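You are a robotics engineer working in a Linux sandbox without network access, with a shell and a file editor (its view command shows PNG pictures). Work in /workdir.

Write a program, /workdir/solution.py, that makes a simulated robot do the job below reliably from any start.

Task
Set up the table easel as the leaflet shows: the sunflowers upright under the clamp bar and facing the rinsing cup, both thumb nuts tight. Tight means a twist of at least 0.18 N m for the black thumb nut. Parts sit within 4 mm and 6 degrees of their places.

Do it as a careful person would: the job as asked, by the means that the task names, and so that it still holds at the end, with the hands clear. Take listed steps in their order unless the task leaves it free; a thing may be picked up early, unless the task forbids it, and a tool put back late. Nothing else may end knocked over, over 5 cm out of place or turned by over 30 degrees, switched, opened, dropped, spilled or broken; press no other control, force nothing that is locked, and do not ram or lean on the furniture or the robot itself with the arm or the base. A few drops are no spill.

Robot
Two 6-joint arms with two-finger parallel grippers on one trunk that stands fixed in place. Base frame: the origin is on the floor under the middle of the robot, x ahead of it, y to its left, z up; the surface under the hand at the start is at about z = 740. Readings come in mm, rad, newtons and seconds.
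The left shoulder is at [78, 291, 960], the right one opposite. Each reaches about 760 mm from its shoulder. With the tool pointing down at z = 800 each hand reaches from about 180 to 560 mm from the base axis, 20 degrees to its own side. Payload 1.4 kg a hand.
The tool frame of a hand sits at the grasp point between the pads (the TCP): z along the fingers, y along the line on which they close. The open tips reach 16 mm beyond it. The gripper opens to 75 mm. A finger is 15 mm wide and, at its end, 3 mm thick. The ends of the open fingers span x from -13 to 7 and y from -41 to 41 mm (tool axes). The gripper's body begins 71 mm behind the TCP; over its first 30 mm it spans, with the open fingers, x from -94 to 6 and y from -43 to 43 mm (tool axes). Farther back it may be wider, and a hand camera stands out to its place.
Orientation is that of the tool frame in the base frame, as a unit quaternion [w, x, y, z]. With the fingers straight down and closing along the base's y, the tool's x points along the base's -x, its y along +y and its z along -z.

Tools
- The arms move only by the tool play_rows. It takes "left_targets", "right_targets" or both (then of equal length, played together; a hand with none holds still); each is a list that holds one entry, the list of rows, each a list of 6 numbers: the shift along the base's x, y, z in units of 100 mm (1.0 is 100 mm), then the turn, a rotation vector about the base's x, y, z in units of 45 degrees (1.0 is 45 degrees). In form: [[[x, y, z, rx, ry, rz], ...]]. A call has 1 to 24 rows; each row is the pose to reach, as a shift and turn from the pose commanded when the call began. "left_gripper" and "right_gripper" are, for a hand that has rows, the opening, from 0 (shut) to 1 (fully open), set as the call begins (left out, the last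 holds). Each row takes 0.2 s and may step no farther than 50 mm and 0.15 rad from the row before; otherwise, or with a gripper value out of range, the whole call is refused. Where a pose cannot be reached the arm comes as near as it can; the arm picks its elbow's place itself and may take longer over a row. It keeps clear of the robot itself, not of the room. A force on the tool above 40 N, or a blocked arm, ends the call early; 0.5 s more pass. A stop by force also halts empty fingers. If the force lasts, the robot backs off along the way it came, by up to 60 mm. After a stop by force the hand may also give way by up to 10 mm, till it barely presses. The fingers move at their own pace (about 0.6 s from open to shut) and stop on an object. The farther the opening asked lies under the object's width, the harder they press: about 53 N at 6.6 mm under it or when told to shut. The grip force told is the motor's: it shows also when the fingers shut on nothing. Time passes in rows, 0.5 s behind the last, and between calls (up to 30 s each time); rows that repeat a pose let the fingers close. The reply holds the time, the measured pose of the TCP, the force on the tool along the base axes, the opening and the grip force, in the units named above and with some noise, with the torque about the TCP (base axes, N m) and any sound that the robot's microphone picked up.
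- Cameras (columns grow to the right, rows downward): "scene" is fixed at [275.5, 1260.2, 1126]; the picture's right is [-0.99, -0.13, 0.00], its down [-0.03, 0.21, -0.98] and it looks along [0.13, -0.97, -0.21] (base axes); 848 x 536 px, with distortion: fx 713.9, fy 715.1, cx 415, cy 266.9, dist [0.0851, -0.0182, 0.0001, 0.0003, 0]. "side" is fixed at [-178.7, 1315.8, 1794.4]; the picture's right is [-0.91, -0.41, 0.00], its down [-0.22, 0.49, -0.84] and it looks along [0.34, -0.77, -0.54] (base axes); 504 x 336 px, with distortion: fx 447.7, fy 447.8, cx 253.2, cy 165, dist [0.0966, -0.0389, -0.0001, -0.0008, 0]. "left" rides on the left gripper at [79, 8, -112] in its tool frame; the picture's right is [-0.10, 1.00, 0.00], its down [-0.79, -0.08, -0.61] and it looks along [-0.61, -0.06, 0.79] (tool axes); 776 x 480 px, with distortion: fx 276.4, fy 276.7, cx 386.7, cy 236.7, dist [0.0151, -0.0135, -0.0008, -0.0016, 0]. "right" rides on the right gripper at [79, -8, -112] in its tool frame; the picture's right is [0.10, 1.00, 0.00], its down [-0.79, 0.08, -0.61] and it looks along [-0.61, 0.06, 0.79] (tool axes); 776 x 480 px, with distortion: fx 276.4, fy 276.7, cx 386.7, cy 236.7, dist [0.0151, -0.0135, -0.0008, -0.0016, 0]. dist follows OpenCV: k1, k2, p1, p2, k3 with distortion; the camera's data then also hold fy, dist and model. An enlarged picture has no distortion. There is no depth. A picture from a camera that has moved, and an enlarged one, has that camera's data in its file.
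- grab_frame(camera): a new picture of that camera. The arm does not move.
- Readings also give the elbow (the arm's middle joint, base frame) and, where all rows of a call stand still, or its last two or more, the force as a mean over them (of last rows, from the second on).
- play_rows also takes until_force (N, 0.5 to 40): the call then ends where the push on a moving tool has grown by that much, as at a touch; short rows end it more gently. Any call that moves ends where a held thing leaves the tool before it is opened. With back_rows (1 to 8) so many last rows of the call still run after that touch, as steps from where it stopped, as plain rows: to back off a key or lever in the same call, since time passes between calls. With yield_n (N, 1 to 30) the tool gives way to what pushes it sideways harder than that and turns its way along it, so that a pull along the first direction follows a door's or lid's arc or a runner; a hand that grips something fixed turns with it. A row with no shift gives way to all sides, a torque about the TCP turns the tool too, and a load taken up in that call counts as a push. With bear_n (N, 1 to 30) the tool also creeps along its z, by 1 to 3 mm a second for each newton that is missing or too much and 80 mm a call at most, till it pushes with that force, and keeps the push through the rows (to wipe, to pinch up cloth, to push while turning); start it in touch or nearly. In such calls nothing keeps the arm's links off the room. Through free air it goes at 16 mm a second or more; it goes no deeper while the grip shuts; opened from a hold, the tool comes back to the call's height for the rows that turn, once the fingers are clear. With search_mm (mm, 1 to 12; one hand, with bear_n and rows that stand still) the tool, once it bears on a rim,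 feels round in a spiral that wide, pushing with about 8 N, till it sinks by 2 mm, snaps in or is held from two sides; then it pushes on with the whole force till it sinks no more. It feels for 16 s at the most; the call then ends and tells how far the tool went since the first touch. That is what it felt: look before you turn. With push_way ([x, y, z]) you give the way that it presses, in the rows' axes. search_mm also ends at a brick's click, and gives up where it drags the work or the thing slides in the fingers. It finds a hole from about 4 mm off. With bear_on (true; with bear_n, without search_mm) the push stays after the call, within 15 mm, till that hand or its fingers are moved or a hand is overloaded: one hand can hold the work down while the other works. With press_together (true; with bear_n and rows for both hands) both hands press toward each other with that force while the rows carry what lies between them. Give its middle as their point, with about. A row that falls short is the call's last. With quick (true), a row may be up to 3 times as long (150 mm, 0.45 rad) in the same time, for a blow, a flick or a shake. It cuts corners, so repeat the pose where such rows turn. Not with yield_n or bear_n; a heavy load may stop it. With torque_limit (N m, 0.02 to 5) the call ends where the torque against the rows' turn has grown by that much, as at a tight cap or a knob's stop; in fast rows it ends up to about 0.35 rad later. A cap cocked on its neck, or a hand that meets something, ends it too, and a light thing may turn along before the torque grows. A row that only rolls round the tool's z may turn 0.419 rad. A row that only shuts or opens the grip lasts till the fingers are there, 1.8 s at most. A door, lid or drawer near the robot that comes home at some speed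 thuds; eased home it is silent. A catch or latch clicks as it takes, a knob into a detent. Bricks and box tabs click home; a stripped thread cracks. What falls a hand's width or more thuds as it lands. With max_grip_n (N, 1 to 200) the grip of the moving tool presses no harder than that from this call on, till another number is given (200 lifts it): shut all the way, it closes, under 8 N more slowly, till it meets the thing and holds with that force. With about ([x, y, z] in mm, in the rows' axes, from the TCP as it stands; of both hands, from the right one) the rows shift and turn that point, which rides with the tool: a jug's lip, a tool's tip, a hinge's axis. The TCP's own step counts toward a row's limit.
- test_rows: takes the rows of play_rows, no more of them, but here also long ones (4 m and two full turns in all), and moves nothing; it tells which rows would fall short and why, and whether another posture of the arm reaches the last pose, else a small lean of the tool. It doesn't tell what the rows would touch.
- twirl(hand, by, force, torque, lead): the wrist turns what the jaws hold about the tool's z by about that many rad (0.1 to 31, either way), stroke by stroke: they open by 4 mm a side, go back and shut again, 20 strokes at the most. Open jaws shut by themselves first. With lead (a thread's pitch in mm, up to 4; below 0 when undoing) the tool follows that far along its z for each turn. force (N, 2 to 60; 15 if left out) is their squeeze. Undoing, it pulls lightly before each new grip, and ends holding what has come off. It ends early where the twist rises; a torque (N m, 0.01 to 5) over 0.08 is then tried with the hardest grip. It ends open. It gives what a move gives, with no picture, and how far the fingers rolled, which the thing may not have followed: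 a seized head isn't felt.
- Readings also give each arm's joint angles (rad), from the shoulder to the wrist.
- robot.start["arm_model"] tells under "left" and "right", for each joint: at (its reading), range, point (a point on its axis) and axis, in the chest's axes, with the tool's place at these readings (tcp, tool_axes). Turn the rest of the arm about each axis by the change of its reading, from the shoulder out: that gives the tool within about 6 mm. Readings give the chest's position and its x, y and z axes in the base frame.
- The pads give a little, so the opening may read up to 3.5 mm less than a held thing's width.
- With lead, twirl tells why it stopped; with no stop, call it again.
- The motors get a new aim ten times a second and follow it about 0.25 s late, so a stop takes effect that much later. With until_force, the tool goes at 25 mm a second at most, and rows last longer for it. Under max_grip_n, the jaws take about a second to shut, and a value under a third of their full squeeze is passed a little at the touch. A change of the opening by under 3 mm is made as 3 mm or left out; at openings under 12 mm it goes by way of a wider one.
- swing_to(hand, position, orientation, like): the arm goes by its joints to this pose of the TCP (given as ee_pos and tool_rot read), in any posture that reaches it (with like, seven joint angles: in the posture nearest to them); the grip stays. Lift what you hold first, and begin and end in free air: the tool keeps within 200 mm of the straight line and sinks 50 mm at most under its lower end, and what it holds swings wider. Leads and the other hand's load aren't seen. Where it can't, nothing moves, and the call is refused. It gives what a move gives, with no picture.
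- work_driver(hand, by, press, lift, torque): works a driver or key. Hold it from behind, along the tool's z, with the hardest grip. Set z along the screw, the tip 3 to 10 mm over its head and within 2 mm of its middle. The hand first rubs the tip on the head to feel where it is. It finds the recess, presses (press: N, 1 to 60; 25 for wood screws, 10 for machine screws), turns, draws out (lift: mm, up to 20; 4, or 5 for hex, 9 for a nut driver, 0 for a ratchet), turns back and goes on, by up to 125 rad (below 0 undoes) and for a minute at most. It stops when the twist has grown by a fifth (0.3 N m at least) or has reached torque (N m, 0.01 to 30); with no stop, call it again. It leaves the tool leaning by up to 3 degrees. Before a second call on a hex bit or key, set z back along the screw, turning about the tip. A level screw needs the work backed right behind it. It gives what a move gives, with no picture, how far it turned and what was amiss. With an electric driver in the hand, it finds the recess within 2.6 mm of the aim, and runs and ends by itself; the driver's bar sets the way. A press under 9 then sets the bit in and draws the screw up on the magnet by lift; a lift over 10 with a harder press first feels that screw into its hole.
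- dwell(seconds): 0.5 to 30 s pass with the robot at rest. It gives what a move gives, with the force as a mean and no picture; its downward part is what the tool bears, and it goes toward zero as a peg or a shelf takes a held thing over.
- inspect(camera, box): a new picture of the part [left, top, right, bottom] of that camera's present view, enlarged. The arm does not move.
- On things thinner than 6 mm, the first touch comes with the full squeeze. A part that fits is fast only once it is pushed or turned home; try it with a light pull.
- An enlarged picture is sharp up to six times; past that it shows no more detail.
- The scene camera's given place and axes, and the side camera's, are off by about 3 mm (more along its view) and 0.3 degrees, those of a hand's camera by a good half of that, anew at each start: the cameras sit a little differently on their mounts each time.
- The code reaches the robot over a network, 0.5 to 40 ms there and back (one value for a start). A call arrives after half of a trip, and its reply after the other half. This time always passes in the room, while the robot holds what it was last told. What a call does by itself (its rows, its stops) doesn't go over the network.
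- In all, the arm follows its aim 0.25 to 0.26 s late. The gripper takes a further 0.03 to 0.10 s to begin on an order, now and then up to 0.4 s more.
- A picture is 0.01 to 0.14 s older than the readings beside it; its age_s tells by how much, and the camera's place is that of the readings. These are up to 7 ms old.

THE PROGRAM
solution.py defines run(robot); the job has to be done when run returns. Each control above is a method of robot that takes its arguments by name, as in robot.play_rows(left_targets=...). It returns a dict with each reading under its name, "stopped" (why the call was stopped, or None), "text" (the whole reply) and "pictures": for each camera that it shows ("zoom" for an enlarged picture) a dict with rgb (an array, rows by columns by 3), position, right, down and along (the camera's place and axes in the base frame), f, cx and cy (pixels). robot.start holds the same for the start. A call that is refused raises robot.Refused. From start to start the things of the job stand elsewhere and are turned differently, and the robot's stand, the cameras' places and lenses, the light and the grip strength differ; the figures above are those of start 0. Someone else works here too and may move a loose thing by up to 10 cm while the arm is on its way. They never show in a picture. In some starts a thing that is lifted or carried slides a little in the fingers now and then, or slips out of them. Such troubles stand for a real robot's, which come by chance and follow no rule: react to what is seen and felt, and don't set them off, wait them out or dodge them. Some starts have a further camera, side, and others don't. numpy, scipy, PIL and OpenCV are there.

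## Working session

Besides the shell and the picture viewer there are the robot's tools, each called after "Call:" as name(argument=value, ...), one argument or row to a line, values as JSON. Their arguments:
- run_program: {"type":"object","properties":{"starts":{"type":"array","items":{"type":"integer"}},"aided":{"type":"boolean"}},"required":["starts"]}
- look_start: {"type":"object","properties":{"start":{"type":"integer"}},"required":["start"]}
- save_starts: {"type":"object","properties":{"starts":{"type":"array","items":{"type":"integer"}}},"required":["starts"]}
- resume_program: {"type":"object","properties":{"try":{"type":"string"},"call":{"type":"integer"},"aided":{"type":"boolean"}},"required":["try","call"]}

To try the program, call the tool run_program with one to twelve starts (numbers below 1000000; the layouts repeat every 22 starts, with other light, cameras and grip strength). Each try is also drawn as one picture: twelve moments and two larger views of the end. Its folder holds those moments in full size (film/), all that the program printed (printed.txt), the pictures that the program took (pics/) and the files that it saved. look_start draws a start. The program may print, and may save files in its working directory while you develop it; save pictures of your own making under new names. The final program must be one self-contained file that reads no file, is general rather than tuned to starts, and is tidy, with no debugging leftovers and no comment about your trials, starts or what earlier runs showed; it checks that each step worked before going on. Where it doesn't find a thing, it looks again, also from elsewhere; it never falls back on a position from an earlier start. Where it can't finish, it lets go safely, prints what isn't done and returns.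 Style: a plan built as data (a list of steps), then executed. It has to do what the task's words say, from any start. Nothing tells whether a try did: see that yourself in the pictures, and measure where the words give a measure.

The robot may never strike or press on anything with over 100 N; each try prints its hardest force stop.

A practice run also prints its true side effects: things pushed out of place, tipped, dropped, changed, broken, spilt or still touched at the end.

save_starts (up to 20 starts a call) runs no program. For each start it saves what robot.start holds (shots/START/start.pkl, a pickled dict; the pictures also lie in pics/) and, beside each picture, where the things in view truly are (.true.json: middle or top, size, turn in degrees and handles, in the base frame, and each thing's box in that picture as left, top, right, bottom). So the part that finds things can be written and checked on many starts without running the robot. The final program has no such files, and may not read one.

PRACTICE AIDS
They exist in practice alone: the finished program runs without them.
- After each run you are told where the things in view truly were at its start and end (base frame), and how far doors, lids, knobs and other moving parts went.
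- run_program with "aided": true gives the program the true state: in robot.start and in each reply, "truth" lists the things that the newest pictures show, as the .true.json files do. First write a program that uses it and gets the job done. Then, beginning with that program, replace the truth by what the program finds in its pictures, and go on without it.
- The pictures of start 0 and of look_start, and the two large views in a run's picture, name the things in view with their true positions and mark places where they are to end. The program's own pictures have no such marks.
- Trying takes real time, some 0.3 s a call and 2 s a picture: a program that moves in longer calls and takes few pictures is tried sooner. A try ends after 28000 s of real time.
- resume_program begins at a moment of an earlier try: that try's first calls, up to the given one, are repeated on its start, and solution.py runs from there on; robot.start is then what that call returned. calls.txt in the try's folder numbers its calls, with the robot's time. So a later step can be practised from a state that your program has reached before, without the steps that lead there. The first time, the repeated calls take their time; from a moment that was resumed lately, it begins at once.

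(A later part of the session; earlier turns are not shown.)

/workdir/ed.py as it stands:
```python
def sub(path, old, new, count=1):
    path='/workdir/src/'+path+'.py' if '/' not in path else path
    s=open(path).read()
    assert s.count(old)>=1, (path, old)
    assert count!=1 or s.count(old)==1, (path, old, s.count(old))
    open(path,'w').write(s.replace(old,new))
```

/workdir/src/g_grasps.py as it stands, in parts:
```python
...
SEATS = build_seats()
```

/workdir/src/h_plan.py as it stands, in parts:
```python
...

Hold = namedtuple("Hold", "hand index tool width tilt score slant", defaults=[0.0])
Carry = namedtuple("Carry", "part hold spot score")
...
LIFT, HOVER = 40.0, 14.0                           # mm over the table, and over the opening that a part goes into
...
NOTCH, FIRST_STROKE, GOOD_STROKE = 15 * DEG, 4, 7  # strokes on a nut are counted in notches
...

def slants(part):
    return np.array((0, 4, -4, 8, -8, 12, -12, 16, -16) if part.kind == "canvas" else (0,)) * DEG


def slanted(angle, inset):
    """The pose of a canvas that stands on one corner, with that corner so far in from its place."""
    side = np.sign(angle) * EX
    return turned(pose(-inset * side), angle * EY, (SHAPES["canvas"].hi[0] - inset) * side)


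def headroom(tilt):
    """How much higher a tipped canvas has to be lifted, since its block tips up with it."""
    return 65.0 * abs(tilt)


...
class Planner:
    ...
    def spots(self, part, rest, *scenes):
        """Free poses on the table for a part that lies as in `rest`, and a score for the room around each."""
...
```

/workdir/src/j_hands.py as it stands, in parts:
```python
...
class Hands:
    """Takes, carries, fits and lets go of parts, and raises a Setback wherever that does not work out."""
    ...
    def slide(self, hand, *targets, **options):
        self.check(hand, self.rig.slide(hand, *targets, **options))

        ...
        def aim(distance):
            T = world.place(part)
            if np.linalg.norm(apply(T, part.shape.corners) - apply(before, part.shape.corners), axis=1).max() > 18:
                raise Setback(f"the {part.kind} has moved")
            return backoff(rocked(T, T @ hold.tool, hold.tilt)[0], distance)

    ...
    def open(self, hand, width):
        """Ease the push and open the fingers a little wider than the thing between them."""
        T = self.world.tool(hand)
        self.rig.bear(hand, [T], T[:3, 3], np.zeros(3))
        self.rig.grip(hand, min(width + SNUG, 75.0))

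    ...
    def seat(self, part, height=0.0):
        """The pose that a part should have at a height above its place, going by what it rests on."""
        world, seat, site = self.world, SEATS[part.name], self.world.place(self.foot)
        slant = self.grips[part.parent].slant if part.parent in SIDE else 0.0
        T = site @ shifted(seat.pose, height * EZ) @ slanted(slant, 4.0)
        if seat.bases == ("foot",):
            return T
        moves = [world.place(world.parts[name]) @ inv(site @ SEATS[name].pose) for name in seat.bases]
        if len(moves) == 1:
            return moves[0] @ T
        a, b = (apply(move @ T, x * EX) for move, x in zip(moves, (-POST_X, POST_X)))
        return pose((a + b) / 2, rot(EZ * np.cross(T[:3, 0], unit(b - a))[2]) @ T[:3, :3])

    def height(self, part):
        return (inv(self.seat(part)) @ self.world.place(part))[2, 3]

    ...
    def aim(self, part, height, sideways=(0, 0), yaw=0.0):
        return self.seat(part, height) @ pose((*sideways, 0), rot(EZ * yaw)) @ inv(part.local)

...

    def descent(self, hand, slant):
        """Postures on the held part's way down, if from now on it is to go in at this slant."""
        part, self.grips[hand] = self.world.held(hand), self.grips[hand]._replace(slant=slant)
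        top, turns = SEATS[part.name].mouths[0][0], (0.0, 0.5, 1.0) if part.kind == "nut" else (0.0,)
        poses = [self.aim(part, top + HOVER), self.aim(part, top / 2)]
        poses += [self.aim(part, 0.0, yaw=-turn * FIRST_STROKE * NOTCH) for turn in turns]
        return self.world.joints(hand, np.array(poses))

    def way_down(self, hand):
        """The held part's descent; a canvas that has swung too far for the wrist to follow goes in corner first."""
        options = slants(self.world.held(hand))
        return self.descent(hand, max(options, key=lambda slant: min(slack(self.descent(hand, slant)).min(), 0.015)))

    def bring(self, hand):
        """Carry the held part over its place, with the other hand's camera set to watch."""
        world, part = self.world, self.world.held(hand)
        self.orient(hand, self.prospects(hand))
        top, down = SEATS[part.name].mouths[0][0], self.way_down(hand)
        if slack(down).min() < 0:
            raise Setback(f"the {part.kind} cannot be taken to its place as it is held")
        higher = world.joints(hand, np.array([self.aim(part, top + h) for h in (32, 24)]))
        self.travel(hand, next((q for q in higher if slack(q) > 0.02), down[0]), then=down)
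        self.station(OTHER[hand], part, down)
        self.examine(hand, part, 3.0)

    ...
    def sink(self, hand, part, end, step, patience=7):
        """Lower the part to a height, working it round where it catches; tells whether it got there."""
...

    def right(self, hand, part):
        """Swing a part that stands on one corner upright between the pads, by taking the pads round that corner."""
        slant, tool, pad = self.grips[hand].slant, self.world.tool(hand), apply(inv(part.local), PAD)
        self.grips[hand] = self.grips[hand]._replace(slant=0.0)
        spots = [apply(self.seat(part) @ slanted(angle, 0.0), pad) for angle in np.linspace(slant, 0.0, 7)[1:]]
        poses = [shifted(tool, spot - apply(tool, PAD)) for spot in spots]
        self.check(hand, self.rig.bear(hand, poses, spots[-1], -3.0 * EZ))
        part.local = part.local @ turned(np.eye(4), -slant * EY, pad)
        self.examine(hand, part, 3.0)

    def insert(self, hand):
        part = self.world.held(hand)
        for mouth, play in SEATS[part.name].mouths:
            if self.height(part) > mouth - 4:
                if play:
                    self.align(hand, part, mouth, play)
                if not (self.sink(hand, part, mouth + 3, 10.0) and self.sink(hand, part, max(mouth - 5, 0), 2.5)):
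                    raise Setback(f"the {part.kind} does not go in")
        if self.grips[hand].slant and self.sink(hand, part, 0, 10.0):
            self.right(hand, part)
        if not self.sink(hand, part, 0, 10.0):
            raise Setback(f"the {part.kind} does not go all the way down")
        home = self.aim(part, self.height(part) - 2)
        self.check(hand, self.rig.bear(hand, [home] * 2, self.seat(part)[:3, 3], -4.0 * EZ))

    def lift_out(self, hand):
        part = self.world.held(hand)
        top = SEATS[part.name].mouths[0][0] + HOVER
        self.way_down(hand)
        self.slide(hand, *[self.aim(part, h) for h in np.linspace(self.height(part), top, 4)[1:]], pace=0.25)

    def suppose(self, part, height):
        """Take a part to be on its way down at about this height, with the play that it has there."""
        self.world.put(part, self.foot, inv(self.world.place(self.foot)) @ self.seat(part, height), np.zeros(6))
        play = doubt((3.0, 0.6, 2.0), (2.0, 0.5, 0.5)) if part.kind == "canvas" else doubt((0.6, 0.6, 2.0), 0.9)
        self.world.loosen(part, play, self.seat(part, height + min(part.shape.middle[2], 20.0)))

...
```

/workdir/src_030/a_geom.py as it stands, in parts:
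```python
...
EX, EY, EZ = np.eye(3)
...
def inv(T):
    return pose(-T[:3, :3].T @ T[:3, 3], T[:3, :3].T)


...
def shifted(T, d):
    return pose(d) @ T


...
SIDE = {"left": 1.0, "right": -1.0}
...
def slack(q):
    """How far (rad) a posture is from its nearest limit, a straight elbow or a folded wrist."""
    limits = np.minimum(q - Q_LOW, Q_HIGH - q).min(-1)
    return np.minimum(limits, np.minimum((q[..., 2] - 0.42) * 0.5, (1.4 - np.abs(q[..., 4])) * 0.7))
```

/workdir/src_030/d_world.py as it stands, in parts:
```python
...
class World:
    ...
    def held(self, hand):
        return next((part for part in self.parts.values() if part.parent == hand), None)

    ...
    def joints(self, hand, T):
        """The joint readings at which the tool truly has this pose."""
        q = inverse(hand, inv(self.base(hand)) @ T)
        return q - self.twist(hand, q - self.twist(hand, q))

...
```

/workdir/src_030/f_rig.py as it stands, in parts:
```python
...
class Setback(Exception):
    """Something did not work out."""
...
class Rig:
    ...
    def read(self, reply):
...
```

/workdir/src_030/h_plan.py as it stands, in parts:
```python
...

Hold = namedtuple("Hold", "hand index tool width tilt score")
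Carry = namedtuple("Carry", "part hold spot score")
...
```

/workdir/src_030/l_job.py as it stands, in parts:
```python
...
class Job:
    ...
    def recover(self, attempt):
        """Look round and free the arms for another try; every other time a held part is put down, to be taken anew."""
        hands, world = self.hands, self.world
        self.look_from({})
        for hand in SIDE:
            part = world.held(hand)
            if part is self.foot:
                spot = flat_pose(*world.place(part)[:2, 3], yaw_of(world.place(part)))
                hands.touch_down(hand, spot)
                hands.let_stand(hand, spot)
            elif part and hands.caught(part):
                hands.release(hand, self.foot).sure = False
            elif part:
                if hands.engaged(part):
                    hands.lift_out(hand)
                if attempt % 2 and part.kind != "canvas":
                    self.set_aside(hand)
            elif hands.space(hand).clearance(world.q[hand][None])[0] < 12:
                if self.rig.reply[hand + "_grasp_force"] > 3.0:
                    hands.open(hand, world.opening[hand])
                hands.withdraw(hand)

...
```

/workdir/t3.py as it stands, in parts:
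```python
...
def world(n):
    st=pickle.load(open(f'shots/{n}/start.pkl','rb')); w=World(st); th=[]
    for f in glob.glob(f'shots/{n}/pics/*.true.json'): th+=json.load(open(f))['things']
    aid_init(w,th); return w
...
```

Call:
resume_program(
  try="034_start58",
  call=247,
)

```text
start 58: the program ran to its end; ended at 479 s after 303 calls; force stops 0; side effects: te canvas is still touched; picture: runs/037_start58/film.png
truly, at the start (base frame, mm): easel foot middle [405.0, -114.0, 760.0], turned 86.0 degrees; easel upright middle [412.0, 41.0, 747.0], turned -90.0 degrees; easel upright middle [436.0, 147.0, 747.0], turned -90.0 degrees; easel ledge middle [278.0, -404.0, 753.0], turned 81.0 degrees; sunflower canvas middle [608.0, -396.0, 811.0], turned -110.0 degrees; dark clamp bar middle [427.0, -415.0, 749.0], turned -110.0 degrees; easel head bar middle [454.0, 356.0, 747.0], turned 44.0 degrees; rinsing cup middle [314.0, 348.0, 765.0], turned -30.0 degrees; black thumb nut middle [547.0, 233.0, 747.0], turned 130.0 degrees; black thumb nut middle [566.0, -45.0, 747.0], turned -58.0 degrees; leaflet middle [719.0, -56.0, 873.0], turned -89.0 degrees
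truly, at the end (base frame, mm): easel foot middle [371.0, -30.0, 760.0], turned 91.0 degrees; easel upright middle [346.0, 29.0, 874.0], turned -89.0 degrees; easel upright middle [348.0, -91.0, 874.0], turned -89.0 degrees; easel ledge middle [358.0, -31.0, 819.0], turned 91.0 degrees; sunflower canvas middle [587.0, -387.0, 830.0], turned -110.0 degrees; dark clamp bar middle [427.0, -415.0, 749.0], turned -110.0 degrees; easel head bar middle [454.0, 356.0, 747.0], turned 44.0 degrees; rinsing cup middle [314.0, 348.0, 765.0], turned -30.0 degrees; black thumb nut middle [547.0, 233.0, 747.0], turned 130.0 degrees; black thumb nut middle [566.0, -45.0, 747.0], turned -58.0 degrees; canvas block middle [606.0, -395.0, 749.0], turned -110.0 degrees; leaflet middle [719.0, -56.0, 873.0], turned -89.0 degrees
GAVE UP: stand the canvas in the ledge | 11 setbacks ['stand the canvas in the ledge: the canvas does not go all the way down', 'stand the canvas in the ledge: the canvas does not go in']
```

```bash
cd /workdir; f=runs/037_start58/log.txt; grep -v " see " $f | cut -c1-175 | head -48
```

```text
===== [247 268s 190r] stand the canvas in the ledge
[247 268s 190r] bring right
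   slant -14.0 slack 0.4708748168193879
[249 272s 194r] station left canvas arr(3, 6)
   inhand [ 3.04 -0.05 -2.82] [0.44 0.51 0.02] foot [348.14 -27.33] 89.7 h 47.9 d [ 3.84 -1.33] r [-0.72 -0.49  0.55] 
## saved over_canvas at call 254
[254 274s 198r] align right canvas 14.80 0.70
   inhand [ 3.44 -0.02 -2.96] [0.51 0.25 0.01] foot [348.08 -27.22] 89.8 h 21.3 d [ 0.76 -1.78] r [-0.47 -0.26  0.11] 
     settle 2.13 h 16.5 d [-0.86  1.78] r [0.29 0.2  0.03] F [-3.7 -0.7 -3.1] M [ 0.04  0.   -0.01]
[263 278s 204r] sink right canvas 17.80 10.00
[263 278s 204r] sink right canvas 9.80 2.50
     bear 2 -0N h 14.1 d [ 0.62 -0.69] r [-0.13 -0.08  0.11] F [4.4 1.9 1. ] M [-0.07  0.04  0.02]
     bear 2 -0N h 12.7 d [0.22 0.05] r [-0.03  0.01  0.1 ] F [0.8 0.  1.1] M [0.   0.02 0.03]
     bear 2 -0N h 12.1 d [ 0.16 -0.17] r [-0.04  0.   -0.02] F [-0.4  0.2  0.5] M [-0.04  0.06  0.06]
     bear 9 1N h 6.8 d [0.15 0.33] r [-0.01 -0.06 -0.16] F [-2.5 -0.9 -1.6] M [ 0.   -0.04 -0.03]
[267 284s 211r] sink right canvas 0 10.00
     bear 2 -0N h 3.7 d [ 2.37 -1.08] r [-0.14 -0.42 -0.02] F [-0.3  0.9  2.5] M [-0.16  0.1  -0.03]
     bear 2 -0N h 1.8 d [ 4.09 -1.65] r [-0.33 -0.57  0.19] F [4.8 3.  4.9] M [-0.25  0.19 -0.01]
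     bear 2 -0N h 1.9 d [ 3.95 -1.86] r [-0.29 -0.67  0.11] F [-0.4  0.5  2. ] M [-0.22  0.08  0.  ]
[270 286s 215r] right right canvas
     bear 6 3N h 13.0 d [32.72 -2.95] r [ -0.72 -16.37   0.1 ] F [-1.1 -2.3  6.6] M [-0.09  0.09  0.1 ]
     DOUBT 275 canvas 0.92/117 -> 1.00/130 True moved 3.2
   inhand [ 3.45  0.18 -2.81] [-0.25 11.96  0.25] foot [348.02 -27.37] 89.7 h 7.7 d [7.92 0.14] r [-0.17 -4.51  0.25] F [
[275 288s 220r] sink right canvas 0 10.00
     bear 2 -0N h 10.5 d [ 8.8 -0.4] r [-0.18 -2.3   0.37] F [-0.1 -2.8  4.3] M [0.17 0.15 0.03]
     bear 9 1N h 11.3 d [ 5.86 -0.51] r [-0.21 -1.46  0.22] F [-3.1 -1.3 -0.2] M [ 0.12 -0.01 -0.06]
   inhand [ 2.77  0.12 -3.08] [-0.33 11.02  0.22] foot [347.94 -27.42] 89.8 h 11.3 d [7.76 0.34] r [ 0.03 -2.21  0.18] F 
stand the canvas in the ledge: the canvas does not go all the way down
[281 292s 227r] recover 0
   scanned: foot[373,-28,760]90 leaflet[719,-58,872]-89 canvas[371,-22,893]90 block[603,-399,749]-110 ledge[359,-27,819]90 post1[349,-87,873]89 post2[349,33,873]89 clamp[426,-
[285 292s 230r] lift_out right
   slant -14.0 slack 0.5158103675003975
[286 296s 234r] bring right
   slant -14.0 slack 0.513362051636991
[287 296s 234r] station left canvas arr(3, 6)
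   inhand [ 3.16  0.01 -4.24] [-0.23 10.56  0.18] foot [346.71 -34.2 ] 91.6 h 44.5 d [ 6.67 -2.57] r [-0.6  -0.62 -1.55] 
## saved over_canvas at call 292
[292 298s 238r] align right canvas 14.80 0.70
   inhand [ 3.19  0.03 -4.12] [-0.18 10.61  0.17] foot [346.85 -34.07] 91.6 h 21.7 d [0.47 0.64] r [ 0.13  0.36 -0.13] F 
     settle 2.00 h 18.6 d [ 2.09 -0.32] r [-0.1  -0.38  0.2 ] F [-0.7  0.6  1.9] M [-0.09  0.09 -0.01]
[301 302s 245r] sink right canvas 17.80 10.00
     bear 2 -0N h 18.6 d [ 2.19 -1.39] r [-0.2  -0.5  -0.03] F [1.5 0.6 4.4] M [-0.22  0.05  0.06]
     bear 9 1N h 17.9 d [ 2.7  -1.05] r [-0.12 -0.62 -0.15] F [-7.7  0.3 -1.6] M [-0.14 -0.02 -0.09]
   inhand [ 3.04  0.04 -3.77] [-0.12 10.67  0.18] foot [346.88 -34.03] 91.6 h 17.3 d [ 4.03 -0.69] r [-0.11 -0.6  -0.16] 
[307 306s 251r] sink right canvas 9.80 2.50
     bear 2 -0N h 16.7 d [ 4.46 -1.87] r [-0.32 -0.65 -0.06] F [0.7 0.7 3.8] M [-0.17  0.12 -0.05]
     bear 9 1N h 16.7 d [ 6.04 -0.56] r [-0.19 -1.03  0.25] F [-5.   0.6 -0.4] M [-0.11  0.01 -0.09]
   inhand [ 3.06  0.04 -4.26] [-0.09 10.69  0.16] foot [346.93 -33.95] 91.6 h 17.2 d [ 5.55 -0.89] r [-0.28 -1.03  0.24] 
```

```bash
cd /workdir; sed -n 140,365p src/h_plan.py
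```

```text
    def assembled(self, site, name):
        """The easel at a site, as it stands before the named part goes on."""
        parts, names = self.world.parts, list(SEATS)
        return {parts["foot"]: site, **{parts[n]: site @ SEATS[n].pose for n in names[:names.index(name)]}}

    def fitting_grasps(self, name):
        """Which grasps leave the hand clear of the easel as the part goes on."""
        part, seat, site = self.world.parts[name], SEATS[name], flat_pose(0, 0, 0)
        grasps, scene = GRASPS[part.kind], self.assembled(site, name)
        gaps = np.zeros(grasps.poses.shape[:2])
        for width in np.unique(grasps.widths):
            tools = (site @ seat.pose @ grasps.poses[grasps.widths == width]).reshape(-1, 4, 4)
            space = Space(self.world, "left", width + GAPE / 2, scene=scene, alone=True, trunk=False)
            gaps[grasps.widths == width] = space.hand_clearance(tools).reshape(-1, gaps.shape[1])
        return gaps > 1.5

    def holds(self, hand, part, T, scene, rise=LIFT, among=True, tilt=0.0, gape=GAPE):
        """Scores [grasp, symmetry] for taking hold of a part at T and raising it, or for the reverse.

        Less room will do once the part is in hand, or after failed tries.
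        """
        grasps, daring = GRASPS[part.kind], float(bool(self.whim or self.world.carrier(part)))
        (tools, gripped), rise = rocked(T, T @ grasps.poses, tilt), rise + headroom(tilt)
        stages = [tools, backoff(tools, 25.0), backoff(tools, 55.0),
                  shifted(gripped, rise / 2 * EZ), shifted(gripped, rise * EZ)]
        q = self.world.joints(hand, np.array(stages))
        scores = np.where(among, ease(slack(q).min(0) + 0.02 * daring), NONE)
        for width in np.unique(grasps.widths):
            gaps = np.full(scores.shape, 40.0)
            around = Space(self.world, hand, min(width + gape, 75.0), scene={**scene, part: T}, alone=True)
            lifting = Space(self.world, hand, width, scene=scene, alone=True)
            for postures, space in zip(q, [around] * 3 + [lifting] * 2):
                left = (scores > NONE) & (gaps > 1.5) & (grasps.widths == width)[:, None]
                if left.any():
                    gaps[left] = np.minimum(gaps[left], space.clearance(postures[left]) + daring)
            scores = scores + roominess(gaps)
        return scores - DICE.uniform(0.0, self.whim, (len(scores), 1))

    def seat_scores(self, hand, part, site, scene, among):
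        """Scores [grasp, symmetry] for putting the part in its place."""
        seat, scene = SEATS[part.name], {**scene, **self.assembled(site, part.name)}
        rise, among = seat.mouths[0][0] + HOVER, self.fits[part.name] & among
        scores = self.holds(hand, part, site @ seat.pose, scene, rise, among, gape=SNUG)
        return (over_stroke(scores, FIRST_STROKE) if part.kind == "nut" else scores) + GRASPS[part.kind].worth[:, None]

    def uses(self, part, site, scene):
        """For each hand: what each grasp that the part offers on the table is good for at its place."""
        T = self.world.place(part)
        offered = np.any([self.lying(part, rest) == 0 for rest in [T, *rests(part, T)]], axis=0)[:, None]
        return {hand: self.seat_scores(hand, part, site, scene, offered).max(1) for hand in SIDE}

    def picks(self, hand, part, T, scene):
        """For each grasp, the best score for picking a part up by it."""
        return np.max([self.holds(hand, part, T, scene, tilt=tilt).max(1) - TILT_COST * abs(tilt)
                       for tilt in tilts(part)], axis=0)

    def best_hold(self, part, T, scene, uses):
        """The best way to pick a part up, given for each hand what each grasp is good for."""
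        grasps, best = GRASPS[part.kind], None
        for tilt in tilts(part):
            for hand, use in uses.items():
                use = use - TILT_COST * abs(tilt)
                if use.max() > (best.score if best else NONE):
                    scores = self.holds(hand, part, T, scene, among=(use > NONE)[:, None], tilt=tilt) + use[:, None]
                    g, k = np.unravel_index(scores.argmax(), scores.shape)
                    if scores[g, k] > (best.score if best else NONE):
                        best = Hold(hand, g, grasps.poses[g, k], grasps.widths[g], tilt, scores[g, k])
        return best

    def transfer(self, part, site, scene):
        """The first move in getting a part to its place, if any; it scores less where the place is barely in reach."""
        T, uses = self.world.place(part), self.uses(part, site, scene)
        access = max(use.max() for use in uses.values())
        if access == NONE:
            return None
        move = (self.carry(part, T, scene, uses)
                or best_of(self.clearing(part, T, scene, uses), self.haul(part, T, scene, uses)))
        return move and move._replace(score=move.score + 2.5 * min(access + 1.5, 0.0))

    def carry(self, part, T, scene, uses):
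        """How to pick a part up, and where on the table to put it first (None: it goes straight to its place)."""
        hold = self.best_hold(part, T, scene, uses)
        straight = hold and Carry(part, hold, None, hold.score)
        if hold and hold.score > max(use.max() for use in uses.values()) - relay_cost(part):
            return straight
        return best_of(straight, next(self.relays(part, T, scene, uses), None))

    def clearing(self, part, T, scene, uses):
        """A Carry that takes one of the later parts out of this one's way."""
        names, parts = list(SEATS), self.world.parts
        for other in sorted((parts[name] for name in names[names.index(part.name) + 1:]), key=relay_cost):
            rest = {p: place for p, place in scene.items() if p is not other}
            near = other.sure and other in scene and np.linalg.norm((scene[other] - T)[:3, 3]) < 400
            if near and self.carry(part, T, rest, uses):
                anyhow = dict.fromkeys(SIDE, GRASPS[other.kind].worth)
                for move in self.relays(other, scene[other], {**rest, part: T}, anyhow):
                    onward = self.carry(part, T, {**rest, other: move.spot}, uses)
                    if onward:
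                        return move._replace(score=move.score + onward.score)
        return None

    def regrip(self, part, seat, scene):
        """A hold on a part that is on its way down to its seat, by which to take it there."""
        grasps, T = GRASPS[part.kind], self.world.place(part)
        scores = np.array([sum(self.holds(hand, part, place, scene, 10.0, gape=SNUG) for place in (T, seat))
                           for hand in SIDE]) + grasps.worth[:, None]
        if scores.max() == NONE:
            return None
        h, g, k = np.unravel_index(scores.argmax(), scores.shape)
        return Hold(list(SIDE)[h], g, grasps.poses[g, k], grasps.widths[g], 0.0, scores.max())

    def stroke(self, part, height):
        """The hold from which a nut is turned best, and how far (rad) it can be turned clockwise from there."""
        grasps, lengths, site = GRASPS["nut"], range(2, 14), self.world.place(self.world.parts["foot"])
        seat = site @ shifted(SEATS[part.name].pose, height * EZ)
        scene = {**self.scene(part), **self.assembled(site, part.name)}
        scores = np.array([self.holds(hand, part, seat, scene, 1.0, gape=SNUG) for hand in SIDE])
        runs = np.array([over_stroke(scores, n) + 2.0 * math.log(n) for n in lengths]) + grasps.worth[:, None]
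        if runs.max() == NONE:
            raise Setback("neither hand can turn the nut")
        n, h, g, k = np.unravel_index(runs.argmax(), runs.shape)
        return Hold(list(SIDE)[h], g, grasps.poses[g, k], grasps.widths[g], 0.0, runs.max()), lengths[n] * NOTCH

    def aside(self, hold, part):
        """A free spot on the table where a held part can be put down as it lay."""
        scene, grasps = self.scene(), GRASPS[part.kind]
        spots, room = self.spots(part, part.rest, scene)
        room = room + ease(slack(self.world.joints(hold.hand, spots[:, None] @ grasps.poses[hold.index]))).max(1)
        tried = [part.rest] if part.kind == "canvas" else [*spots[np.argsort(-room)[:20]], part.rest]
        for spot in tried:
            if self.holds(hold.hand, part, spot, scene, among=only(part, hold)).max() > NONE:
                return spot
        return part.rest

    def spots(self, part, rest, *scenes):
        """Free poses on the table for a part that lies as in `rest`, and a score for the room around each."""
        rest = levelled(part, rest)
        turns = (0,) if part.kind in ("nut", "cup") and abs(rest[2, 2]) > 0.7 else range(0, 360, 20)
        poses = np.array([flat_pose(x, y, a * DEG)
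                          for x in range(300, 600, 30) for y in range(-420, 421, 30) for a in turns])
        poses = poses @ shifted(rest, -np.r_[apply(rest, part.shape.middle)[:2], TABLE])
        room = np.min([FloorPlan(scene, self.rim).room(part.shape, poses, overhang=12.0) for scene in scenes], axis=0)
        return poses[room > 18], np.log(np.minimum(room[room > 18] / 70, 1.0))

    def reach(self, part, poses, scores):
        """For an array of a part's poses: the best that the joints make of the grasps, given each hand's scores."""
        grasps, legs = GRASPS[part.kind], [np.full(len(poses), NONE)]
        for hand, score in scores.items():
            for g in np.argsort(-score)[:min(16, (score > NONE).sum())]:
                legs.append(ease(slack(self.world.joints(hand, poses[:, None] @ grasps.poses[g]))).max(1) + score[g])
        return np.max(legs, axis=0)

    def lying(self, part, T):
        """For each grasp: 0 if the hand stays clear of the table in it, else NONE."""
        space, tools = Space(self.world, "left", 50.0, scene={}, alone=True, trunk=False), T @ GRASPS[part.kind].poses
        return np.where(space.hand_clearance(tools.reshape(-1, 4, 4)).reshape(len(tools), -1).max(1) > 1.5, 0.0, NONE)

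    def relays(self, part, T, scene, uses, later=None):
        """Carries, the likeliest first, to spots from which the part can go to its place, now or in a later scene."""
        worth, options = GRASPS[part.kind].worth, []
        picks = {hand: self.picks(hand, part, T, scene) + worth for hand in SIDE}
        for rest in rests(part, T):
            (spots, guess), lying = self.spots(part, rest, scene, *[later] if later else []), self.lying(part, rest)
            for scores in (picks, uses):
                guess += self.reach(part, spots, {hand: score + lying for hand, score in scores.items()})
            options.append((spots, guess + UPRIGHT_BONUS * rest[2, 2]))
        for spot in varied(*map(np.concatenate, zip(*options)), 25):
            onward = self.best_hold(part, spot, later or scene, uses)
            first = onward and self.best_hold(part, T, scene, {
                hand: self.holds(hand, part, spot, scene, among=(picks[hand] > NONE)[:, None]).max(1) + worth
                for hand in SIDE})
            if first:
                yield Carry(part, first, spot, min(first.score, onward.score) - relay_cost(part))

    def haul(self, part, T, scene, uses):
        """How a fingertip can press on one end of a long part and drag it to where it can be picked up."""
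        if part.kind in ("canvas", "nut", "cup"):
            return None
        shape, plan, options = part.shape, FloorPlan(scene, self.rim), []
        sizes, middle, flat = shape.hi - shape.lo, apply(T, shape.middle), levelled(part, T)
        along, close = T[:3, sizes.argmax()] * sizes.max(), min(plan.room(shape, T[None], 99.0)[0], 8.0)
        for end in (along, -along):
            tip = surface(part, T, middle + 0.35 * end)
            for step in turns_of(18)[:, :3, 0] * 10.0:
                way = dragged(flat, tip, middle - 0.25 * end, step, 15)
                free = np.cumprod(plan.room(shape, way, overhang=15.0) >= close).sum() * (unit(end) @ unit(step) > -0.4)
                options += [(tip + np.outer(range(n), step), way[n - 1]) for n in (5, 8, 12, 16) if n <= free]
        if not options:
            return None
        ends, tools = np.array([end for _, end in options]), GRASPS[part.kind].poses[self.lying(part, flat) == 0]
        lengths = np.array([len(tips) for tips, _ in options])
        guess = np.log(np.clip(plan.room(shape, ends, 15.0) / 50, 0.05, 1.0)) - lengths / 20
        guess += np.max([ease(slack(self.world.joints(hand, ends[:, None] @ tools[:, k]))).max(1)
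                         for hand in SIDE for k in range(tools.shape[1])], axis=0)
        for k in np.argsort(-guess)[:min(40, (guess > NONE).sum())]:
            hand, tools = self.stroking(options[k][0], {**scene, part: T})
            onward = hand and self.carry(part, ends[k], scene, uses)
            if onward:
                return Haul(part, hand, tools, ends[k], onward.score - HAUL_COST)
        return None

    def stroking(self, tips, scene):
        """The hand, and its poses, in which the shut fingers' lowest corner best goes through these points."""
        best = NONE, None, None
        for hand in SIDE:
            out, space = tips[0] - arm_base(hand), Space(self.world, hand, 0.0, scene=scene, alone=True)
            bearing = math.atan2(out[1], out[0])
            turns = np.array([pose(R=tool_axes(bearing + heading * DEG, lean * DEG) @ rot(EZ * roll * DEG))
                              for heading in range(-60, 61, 20) for lean in (10, 20, 30, 39, 47)
                              for roll in (0, -45, 45, -90, 90)])
            corners = apply(turns, FINGERTIPS)
            turns[:, :3, 3] = -corners[np.arange(len(turns)), corners[..., 2].argmin(1)]
            tools = np.array([shifted(turns, tip) for tip in tips])
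            checked = np.concatenate([shifted(tools[::3], 5 * EZ), shifted(tools[[0, -1]], LIFT * EZ)])
            q = self.world.joints(hand, checked)
            scores = ease(slack(q).min(0)) - turns[:, 2, 2] - 0.2 * np.abs(q[0, :, 5])
            for postures in q:
                left = scores > best[0]
                if left.any():
                    scores[left] += roominess(space.clearance(postures[left]) - 2.5)
            if scores.max() > best[0]:
                best = scores.max(), hand, tools[:, scores.argmax()]
        return best[1:]
```

```bash
cd /workdir; cp -r src src_slant; cat > e3.py <<'E'
from ed import sub
sub('h_plan', 'Hold = namedtuple("Hold", "hand index tool width tilt score slant", defaults=[0.0])', 'Hold = namedtuple("Hold", "hand index tool width tilt score")')
s=open('src/h_plan.py').read(); a=s.index('def slants(part):'); b=s.index('def headroom(tilt):'); open('src/h_plan.py','w').write(s[:a]+s[b:])
sub('h_plan', '''        tried = [part.rest] if part.kind == "canvas" else [*spots[np.argsort(-room)[:20]], part.rest]
        for spot in tried:
''', '''        for spot in spots[np.argsort(-room)[:20]]:
''')
sub('j_hands', '''        slant = self.grips[part.parent].slant if part.parent in SIDE else 0.0
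        T = site @ shifted(seat.pose, height * EZ) @ slanted(slant, 4.0)
''', '''        T = site @ shifted(seat.pose, height * EZ)
''')
s=open('src/j_hands.py').read()
a=s.index('    def descent(self, hand, slant):'); b=s.index('    def bring(self, hand):'); s=s[:a]+s[b:]
a=s.index('    def right(self, hand, part):'); b=s.index('    def insert(self, hand):'); s=s[:a]+s[b:]
a=s.index('    def lift_out(self, hand):'); b=s.index('    def suppose(self, part, height):')
s=s[:a]+'''    def lift_out(self, hand):
        """Raise the held part clear of its place: held straight or, if the wrist cannot do that, as it was taken."""
        part = self.world.held(hand)
        heights = np.linspace(self.height(part), SEATS[part.name].mouths[0][0] + HOVER, 4)[1:]
        seats = np.array([self.seat(part, height) for height in heights])
        straight = slack(self.world.joints(hand, seats @ inv(part.local))).min() > 0
        self.slide(hand, *seats @ (inv(part.local) if straight else self.grips[hand].tool), pace=0.25)

'''+s[b:]
open('src/j_hands.py','w').write(s)
sub('j_hands', '''        top, down = SEATS[part.name].mouths[0][0], self.way_down(hand)
''', '''        top, turns = SEATS[part.name].mouths[0][0], (0.0, 0.5, 1.0) if part.kind == "nut" else (0.0,)
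        down = world.joints(hand, np.array([self.aim(part, top + HOVER), self.aim(part, top / 2)]
                                           + [self.aim(part, 0.0, yaw=-turn * FIRST_STROKE * NOTCH) for turn in turns]))
''')
sub('j_hands', '''        if self.grips[hand].slant and self.sink(hand, part, 0, 10.0):
            self.right(hand, part)
''', '')
sub('l_job', 'if attempt % 2 and part.kind != "canvas":', 'if attempt % 2:')
E
python3 e3.py; diff <(cat src_030/j_hands.py) src/j_hands.py | grep -c '^[<>]'; grep -n "slant" src/*.py
cat > exp/slant.py <<'E'
_insert = Hands.insert
_count = [0]
def _failing(s, hand):
    if s.world.held(hand).kind == 'canvas' and _count[0] < 2:
        _count[0] += 1; raise Setback('forced')
    _insert(s, hand)
Hands.insert = _failing
E
cat > resume.txt <<'E'
/workdir/runs/034_start52/over_canvas.pkl 294.1 clamp
/workdir/runs/034_start56/over_canvas.pkl 329.5 clamp
/workdir/runs/034_start58/over_canvas.pkl 268.2 clamp
E
python3 build.py 3000 src/*.py exp/aid.py exp/dev.py exp/log.py exp/y2.py exp/light.py exp/slant.py
```

```text
20
src/h_plan.py:64:    """Grasps that meet a standing part at a slant, and the same once the part has been tipped to suit them."""
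```

Call:
resume_program(
  try="034_start58",
  call=247,
)

```text
start 58: the program ran to its end; ended at 330 s after 75 calls; force stops 0; side effects: none; picture: runs/038_start58/film.png
truly, at the start (base frame, mm): easel foot middle [405.0, -114.0, 760.0], turned 86.0 degrees; easel upright middle [412.0, 41.0, 747.0], turned -90.0 degrees; easel upright middle [436.0, 147.0, 747.0], turned -90.0 degrees; easel ledge middle [278.0, -404.0, 753.0], turned 81.0 degrees; sunflower canvas middle [608.0, -396.0, 811.0], turned -110.0 degrees; dark clamp bar middle [427.0, -415.0, 749.0], turned -110.0 degrees; easel head bar middle [454.0, 356.0, 747.0], turned 44.0 degrees; rinsing cup middle [314.0, 348.0, 765.0], turned -30.0 degrees; black thumb nut middle [547.0, 233.0, 747.0], turned 130.0 degrees; black thumb nut middle [566.0, -45.0, 747.0], turned -58.0 degrees; leaflet middle [719.0, -56.0, 873.0], turned -89.0 degrees
truly, at the end (base frame, mm): easel foot middle [373.0, -24.0, 760.0], turned 90.0 degrees; easel upright middle [349.0, 36.0, 874.0], turned -90.0 degrees; easel upright middle [349.0, -84.0, 874.0], turned -90.0 degrees; easel ledge middle [360.0, -23.0, 819.0], turned 90.0 degrees; sunflower canvas middle [371.0, -25.0, 882.0], turned 90.0 degrees; dark clamp bar middle [427.0, -415.0, 749.0], turned -110.0 degrees; easel head bar middle [454.0, 356.0, 747.0], turned 44.0 degrees; rinsing cup middle [314.0, 348.0, 765.0], turned -30.0 degrees; black thumb nut middle [547.0, 233.0, 747.0], turned 130.0 degrees; black thumb nut middle [566.0, -45.0, 747.0], turned -58.0 degrees; leaflet middle [719.0, -56.0, 873.0], turned -89.0 degrees
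done | 2 setbacks ['stand the canvas in the ledge: forced', 'stand the canvas in the ledge: forced']
```

Call:
resume_program(
  try="034_start52",
  call=288,
)

```text
start 52: the program ran to its end; ended at 353 s after 73 calls; force stops 0; side effects: none; picture: runs/039_start52/film.png
truly, at the start (base frame, mm): easel foot middle [536.0, -32.0, 760.0], turned 77.0 degrees; easel upright middle [449.0, 125.0, 747.0], turned -90.0 degrees; easel upright middle [445.0, 187.0, 747.0], turned -82.0 degrees; easel ledge middle [339.0, -190.0, 753.0], turned -77.0 degrees; sunflower canvas middle [575.0, -308.0, 811.0], turned -92.0 degrees; dark clamp bar middle [377.0, -444.0, 749.0], turned -59.0 degrees; easel head bar middle [505.0, 453.0, 747.0], turned 29.0 degrees; rinsing cup middle [636.0, 223.0, 765.0], turned 164.0 degrees; black thumb nut middle [432.0, 359.0, 747.0], turned -6.0 degrees; black thumb nut middle [334.0, 322.0, 747.0], turned 107.0 degrees
truly, at the end (base frame, mm): easel foot middle [387.0, 95.0, 760.0], turned 102.0 degrees; easel upright middle [352.0, 149.0, 874.0], turned -78.0 degrees; easel upright middle [376.0, 31.0, 874.0], turned -78.0 degrees; easel ledge middle [374.0, 92.0, 819.0], turned 102.0 degrees; sunflower canvas middle [386.0, 95.0, 882.0], turned 102.0 degrees; dark clamp bar middle [377.0, -444.0, 749.0], turned -59.0 degrees; easel head bar middle [505.0, 453.0, 747.0], turned 29.0 degrees; rinsing cup middle [636.0, 223.0, 765.0], turned 164.0 degrees; black thumb nut middle [432.0, 359.0, 747.0], turned -6.0 degrees; black thumb nut middle [334.0, 322.0, 747.0], turned 107.0 degrees; leaflet middle [778.0, -99.0, 873.0], turned -91.0 degrees
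done | 2 setbacks ['stand the canvas in the ledge: forced', 'stand the canvas in the ledge: forced']
```

Call:
resume_program(
  try="034_start56",
  call=281,
)

```text
start 56: the program ran to its end; ended at 388 s after 71 calls; force stops 0; side effects: none; picture: runs/040_start56/film.png
truly, at the start (base frame, mm): easel foot middle [510.0, -119.0, 760.0], turned -120.0 degrees; easel upright middle [494.0, 68.0, 747.0], turned -89.0 degrees; easel upright middle [483.0, 143.0, 747.0], turned -89.0 degrees; easel ledge middle [397.0, -421.0, 753.0], turned -80.0 degrees; sunflower canvas middle [637.0, -415.0, 811.0], turned -78.0 degrees; dark clamp bar middle [530.0, -393.0, 749.0], turned -89.0 degrees; easel head bar middle [519.0, 209.0, 747.0], turned 4.0 degrees; rinsing cup middle [675.0, 223.0, 765.0], turned -152.0 degrees; black thumb nut middle [467.0, 276.0, 747.0], turned -144.0 degrees; black thumb nut middle [373.0, 213.0, 747.0], turned -158.0 degrees; black rim ring middle [420.0, 750.0, 748.0], turned -90.0 degrees
truly, at the end (base frame, mm): easel foot middle [375.0, -6.0, 760.0], turned 89.0 degrees; easel upright middle [350.0, -65.0, 874.0], turned -91.0 degrees; easel upright middle [353.0, 55.0, 874.0], turned -91.0 degrees; easel ledge middle [362.0, -5.0, 819.0], turned 89.0 degrees; sunflower canvas middle [374.0, -5.0, 882.0], turned 89.0 degrees; dark clamp bar middle [530.0, -393.0, 749.0], turned -89.0 degrees; easel head bar middle [519.0, 209.0, 747.0], turned 4.0 degrees; rinsing cup middle [675.0, 223.0, 765.0], turned -152.0 degrees; black thumb nut middle [467.0, 276.0, 747.0], turned -144.0 degrees; black thumb nut middle [373.0, 213.0, 747.0], turned -158.0 degrees; leaflet middle [846.0, -154.0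, 873.0], turned -82.0 degrees
done | 2 setbacks ['stand the canvas in the ledge: forced', 'stand the canvas in the ledge: forced']
```

```bash
cd /workdir; ls; wc -l src/*.py; cat l.sh; cat build.py; ls runs 2>/dev/null | tail
```

```text
a.txt
an1.py
an2.py
an3.py
an4.py
an5.py
b.sh
b.txt
ba.pkl
ba.py
build.py
case.py
d.sh
drop.txt
e1.py
e2.py
e3.py
ed.py
ev.py
exp
final_026.py
final_030.py
k0.py
l.sh
lay.py
m_left.png
m_right.png
m_scene.png
mk.py
mm.py
mock.py
mon.sh
mon.txt
mont.py
off.py
ortho.py
pics
probe.py
resume.txt
runs
shots
slant.txt
solution.py
src
src_024
src_025
src_026
src_030
src_slant
st1.py
st2.py
start0
t1.py
t10.py
t11.py
t12.py
t13.py
t14.py
t15.py
t2.py
t20.py
t21.py
t22.py
t3.py
t30.py
t31.py
t32.py
t33.py
t34.py
t35.py
t36.py
t37.py
t38.py
t4.py
t40.py
t41.py
t42.py
t5.py
t50.py
t51.py
t52.py
t6.py
t60.py
t61.py
t62.py
t63.py
t64.py
t7.py
t8.py
t9.py
t_ekf.py
v.png
   161 src/a_geom.py
   208 src/b_shapes.py
   178 src/c_view.py
   284 src/d_world.py
   129 src/e_space.py
   151 src/f_rig.py
   120 src/g_grasps.py
   351 src/h_plan.py
   125 src/h_site.py
   177 src/i_sight.py
   286 src/i_tfind.py
   439 src/j_hands.py
   102 src/k_nuts.py
   213 src/l_job.py
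  2924 total
#!/bin/bash
cd /workdir; python3 build.py ${1:-9000} src/*.py exp/aid.py exp/dev.py exp/log.py exp/y2.py exp/light.py
import sys, glob
def build(parts, limit, out='/workdir/solution.py'):
    txt=''
    for p in parts:
        txt+=open(p).read().rstrip('\n')+'\n\n\n'
    if limit: txt+=f'LIMIT_S = {limit}\n'+open('/workdir/exp/watchdog.py').read()
    open(out,'w').write(txt.rstrip('\n')+'\n')
    compile(txt,out,'exec')
if __name__=='__main__':
    build(sys.argv[2:], int(sys.argv[1]))
034_start56
034_start57
034_start58
034_start59
035_start52
036_start56
037_start58
038_start58
039_start52
040_start56
```

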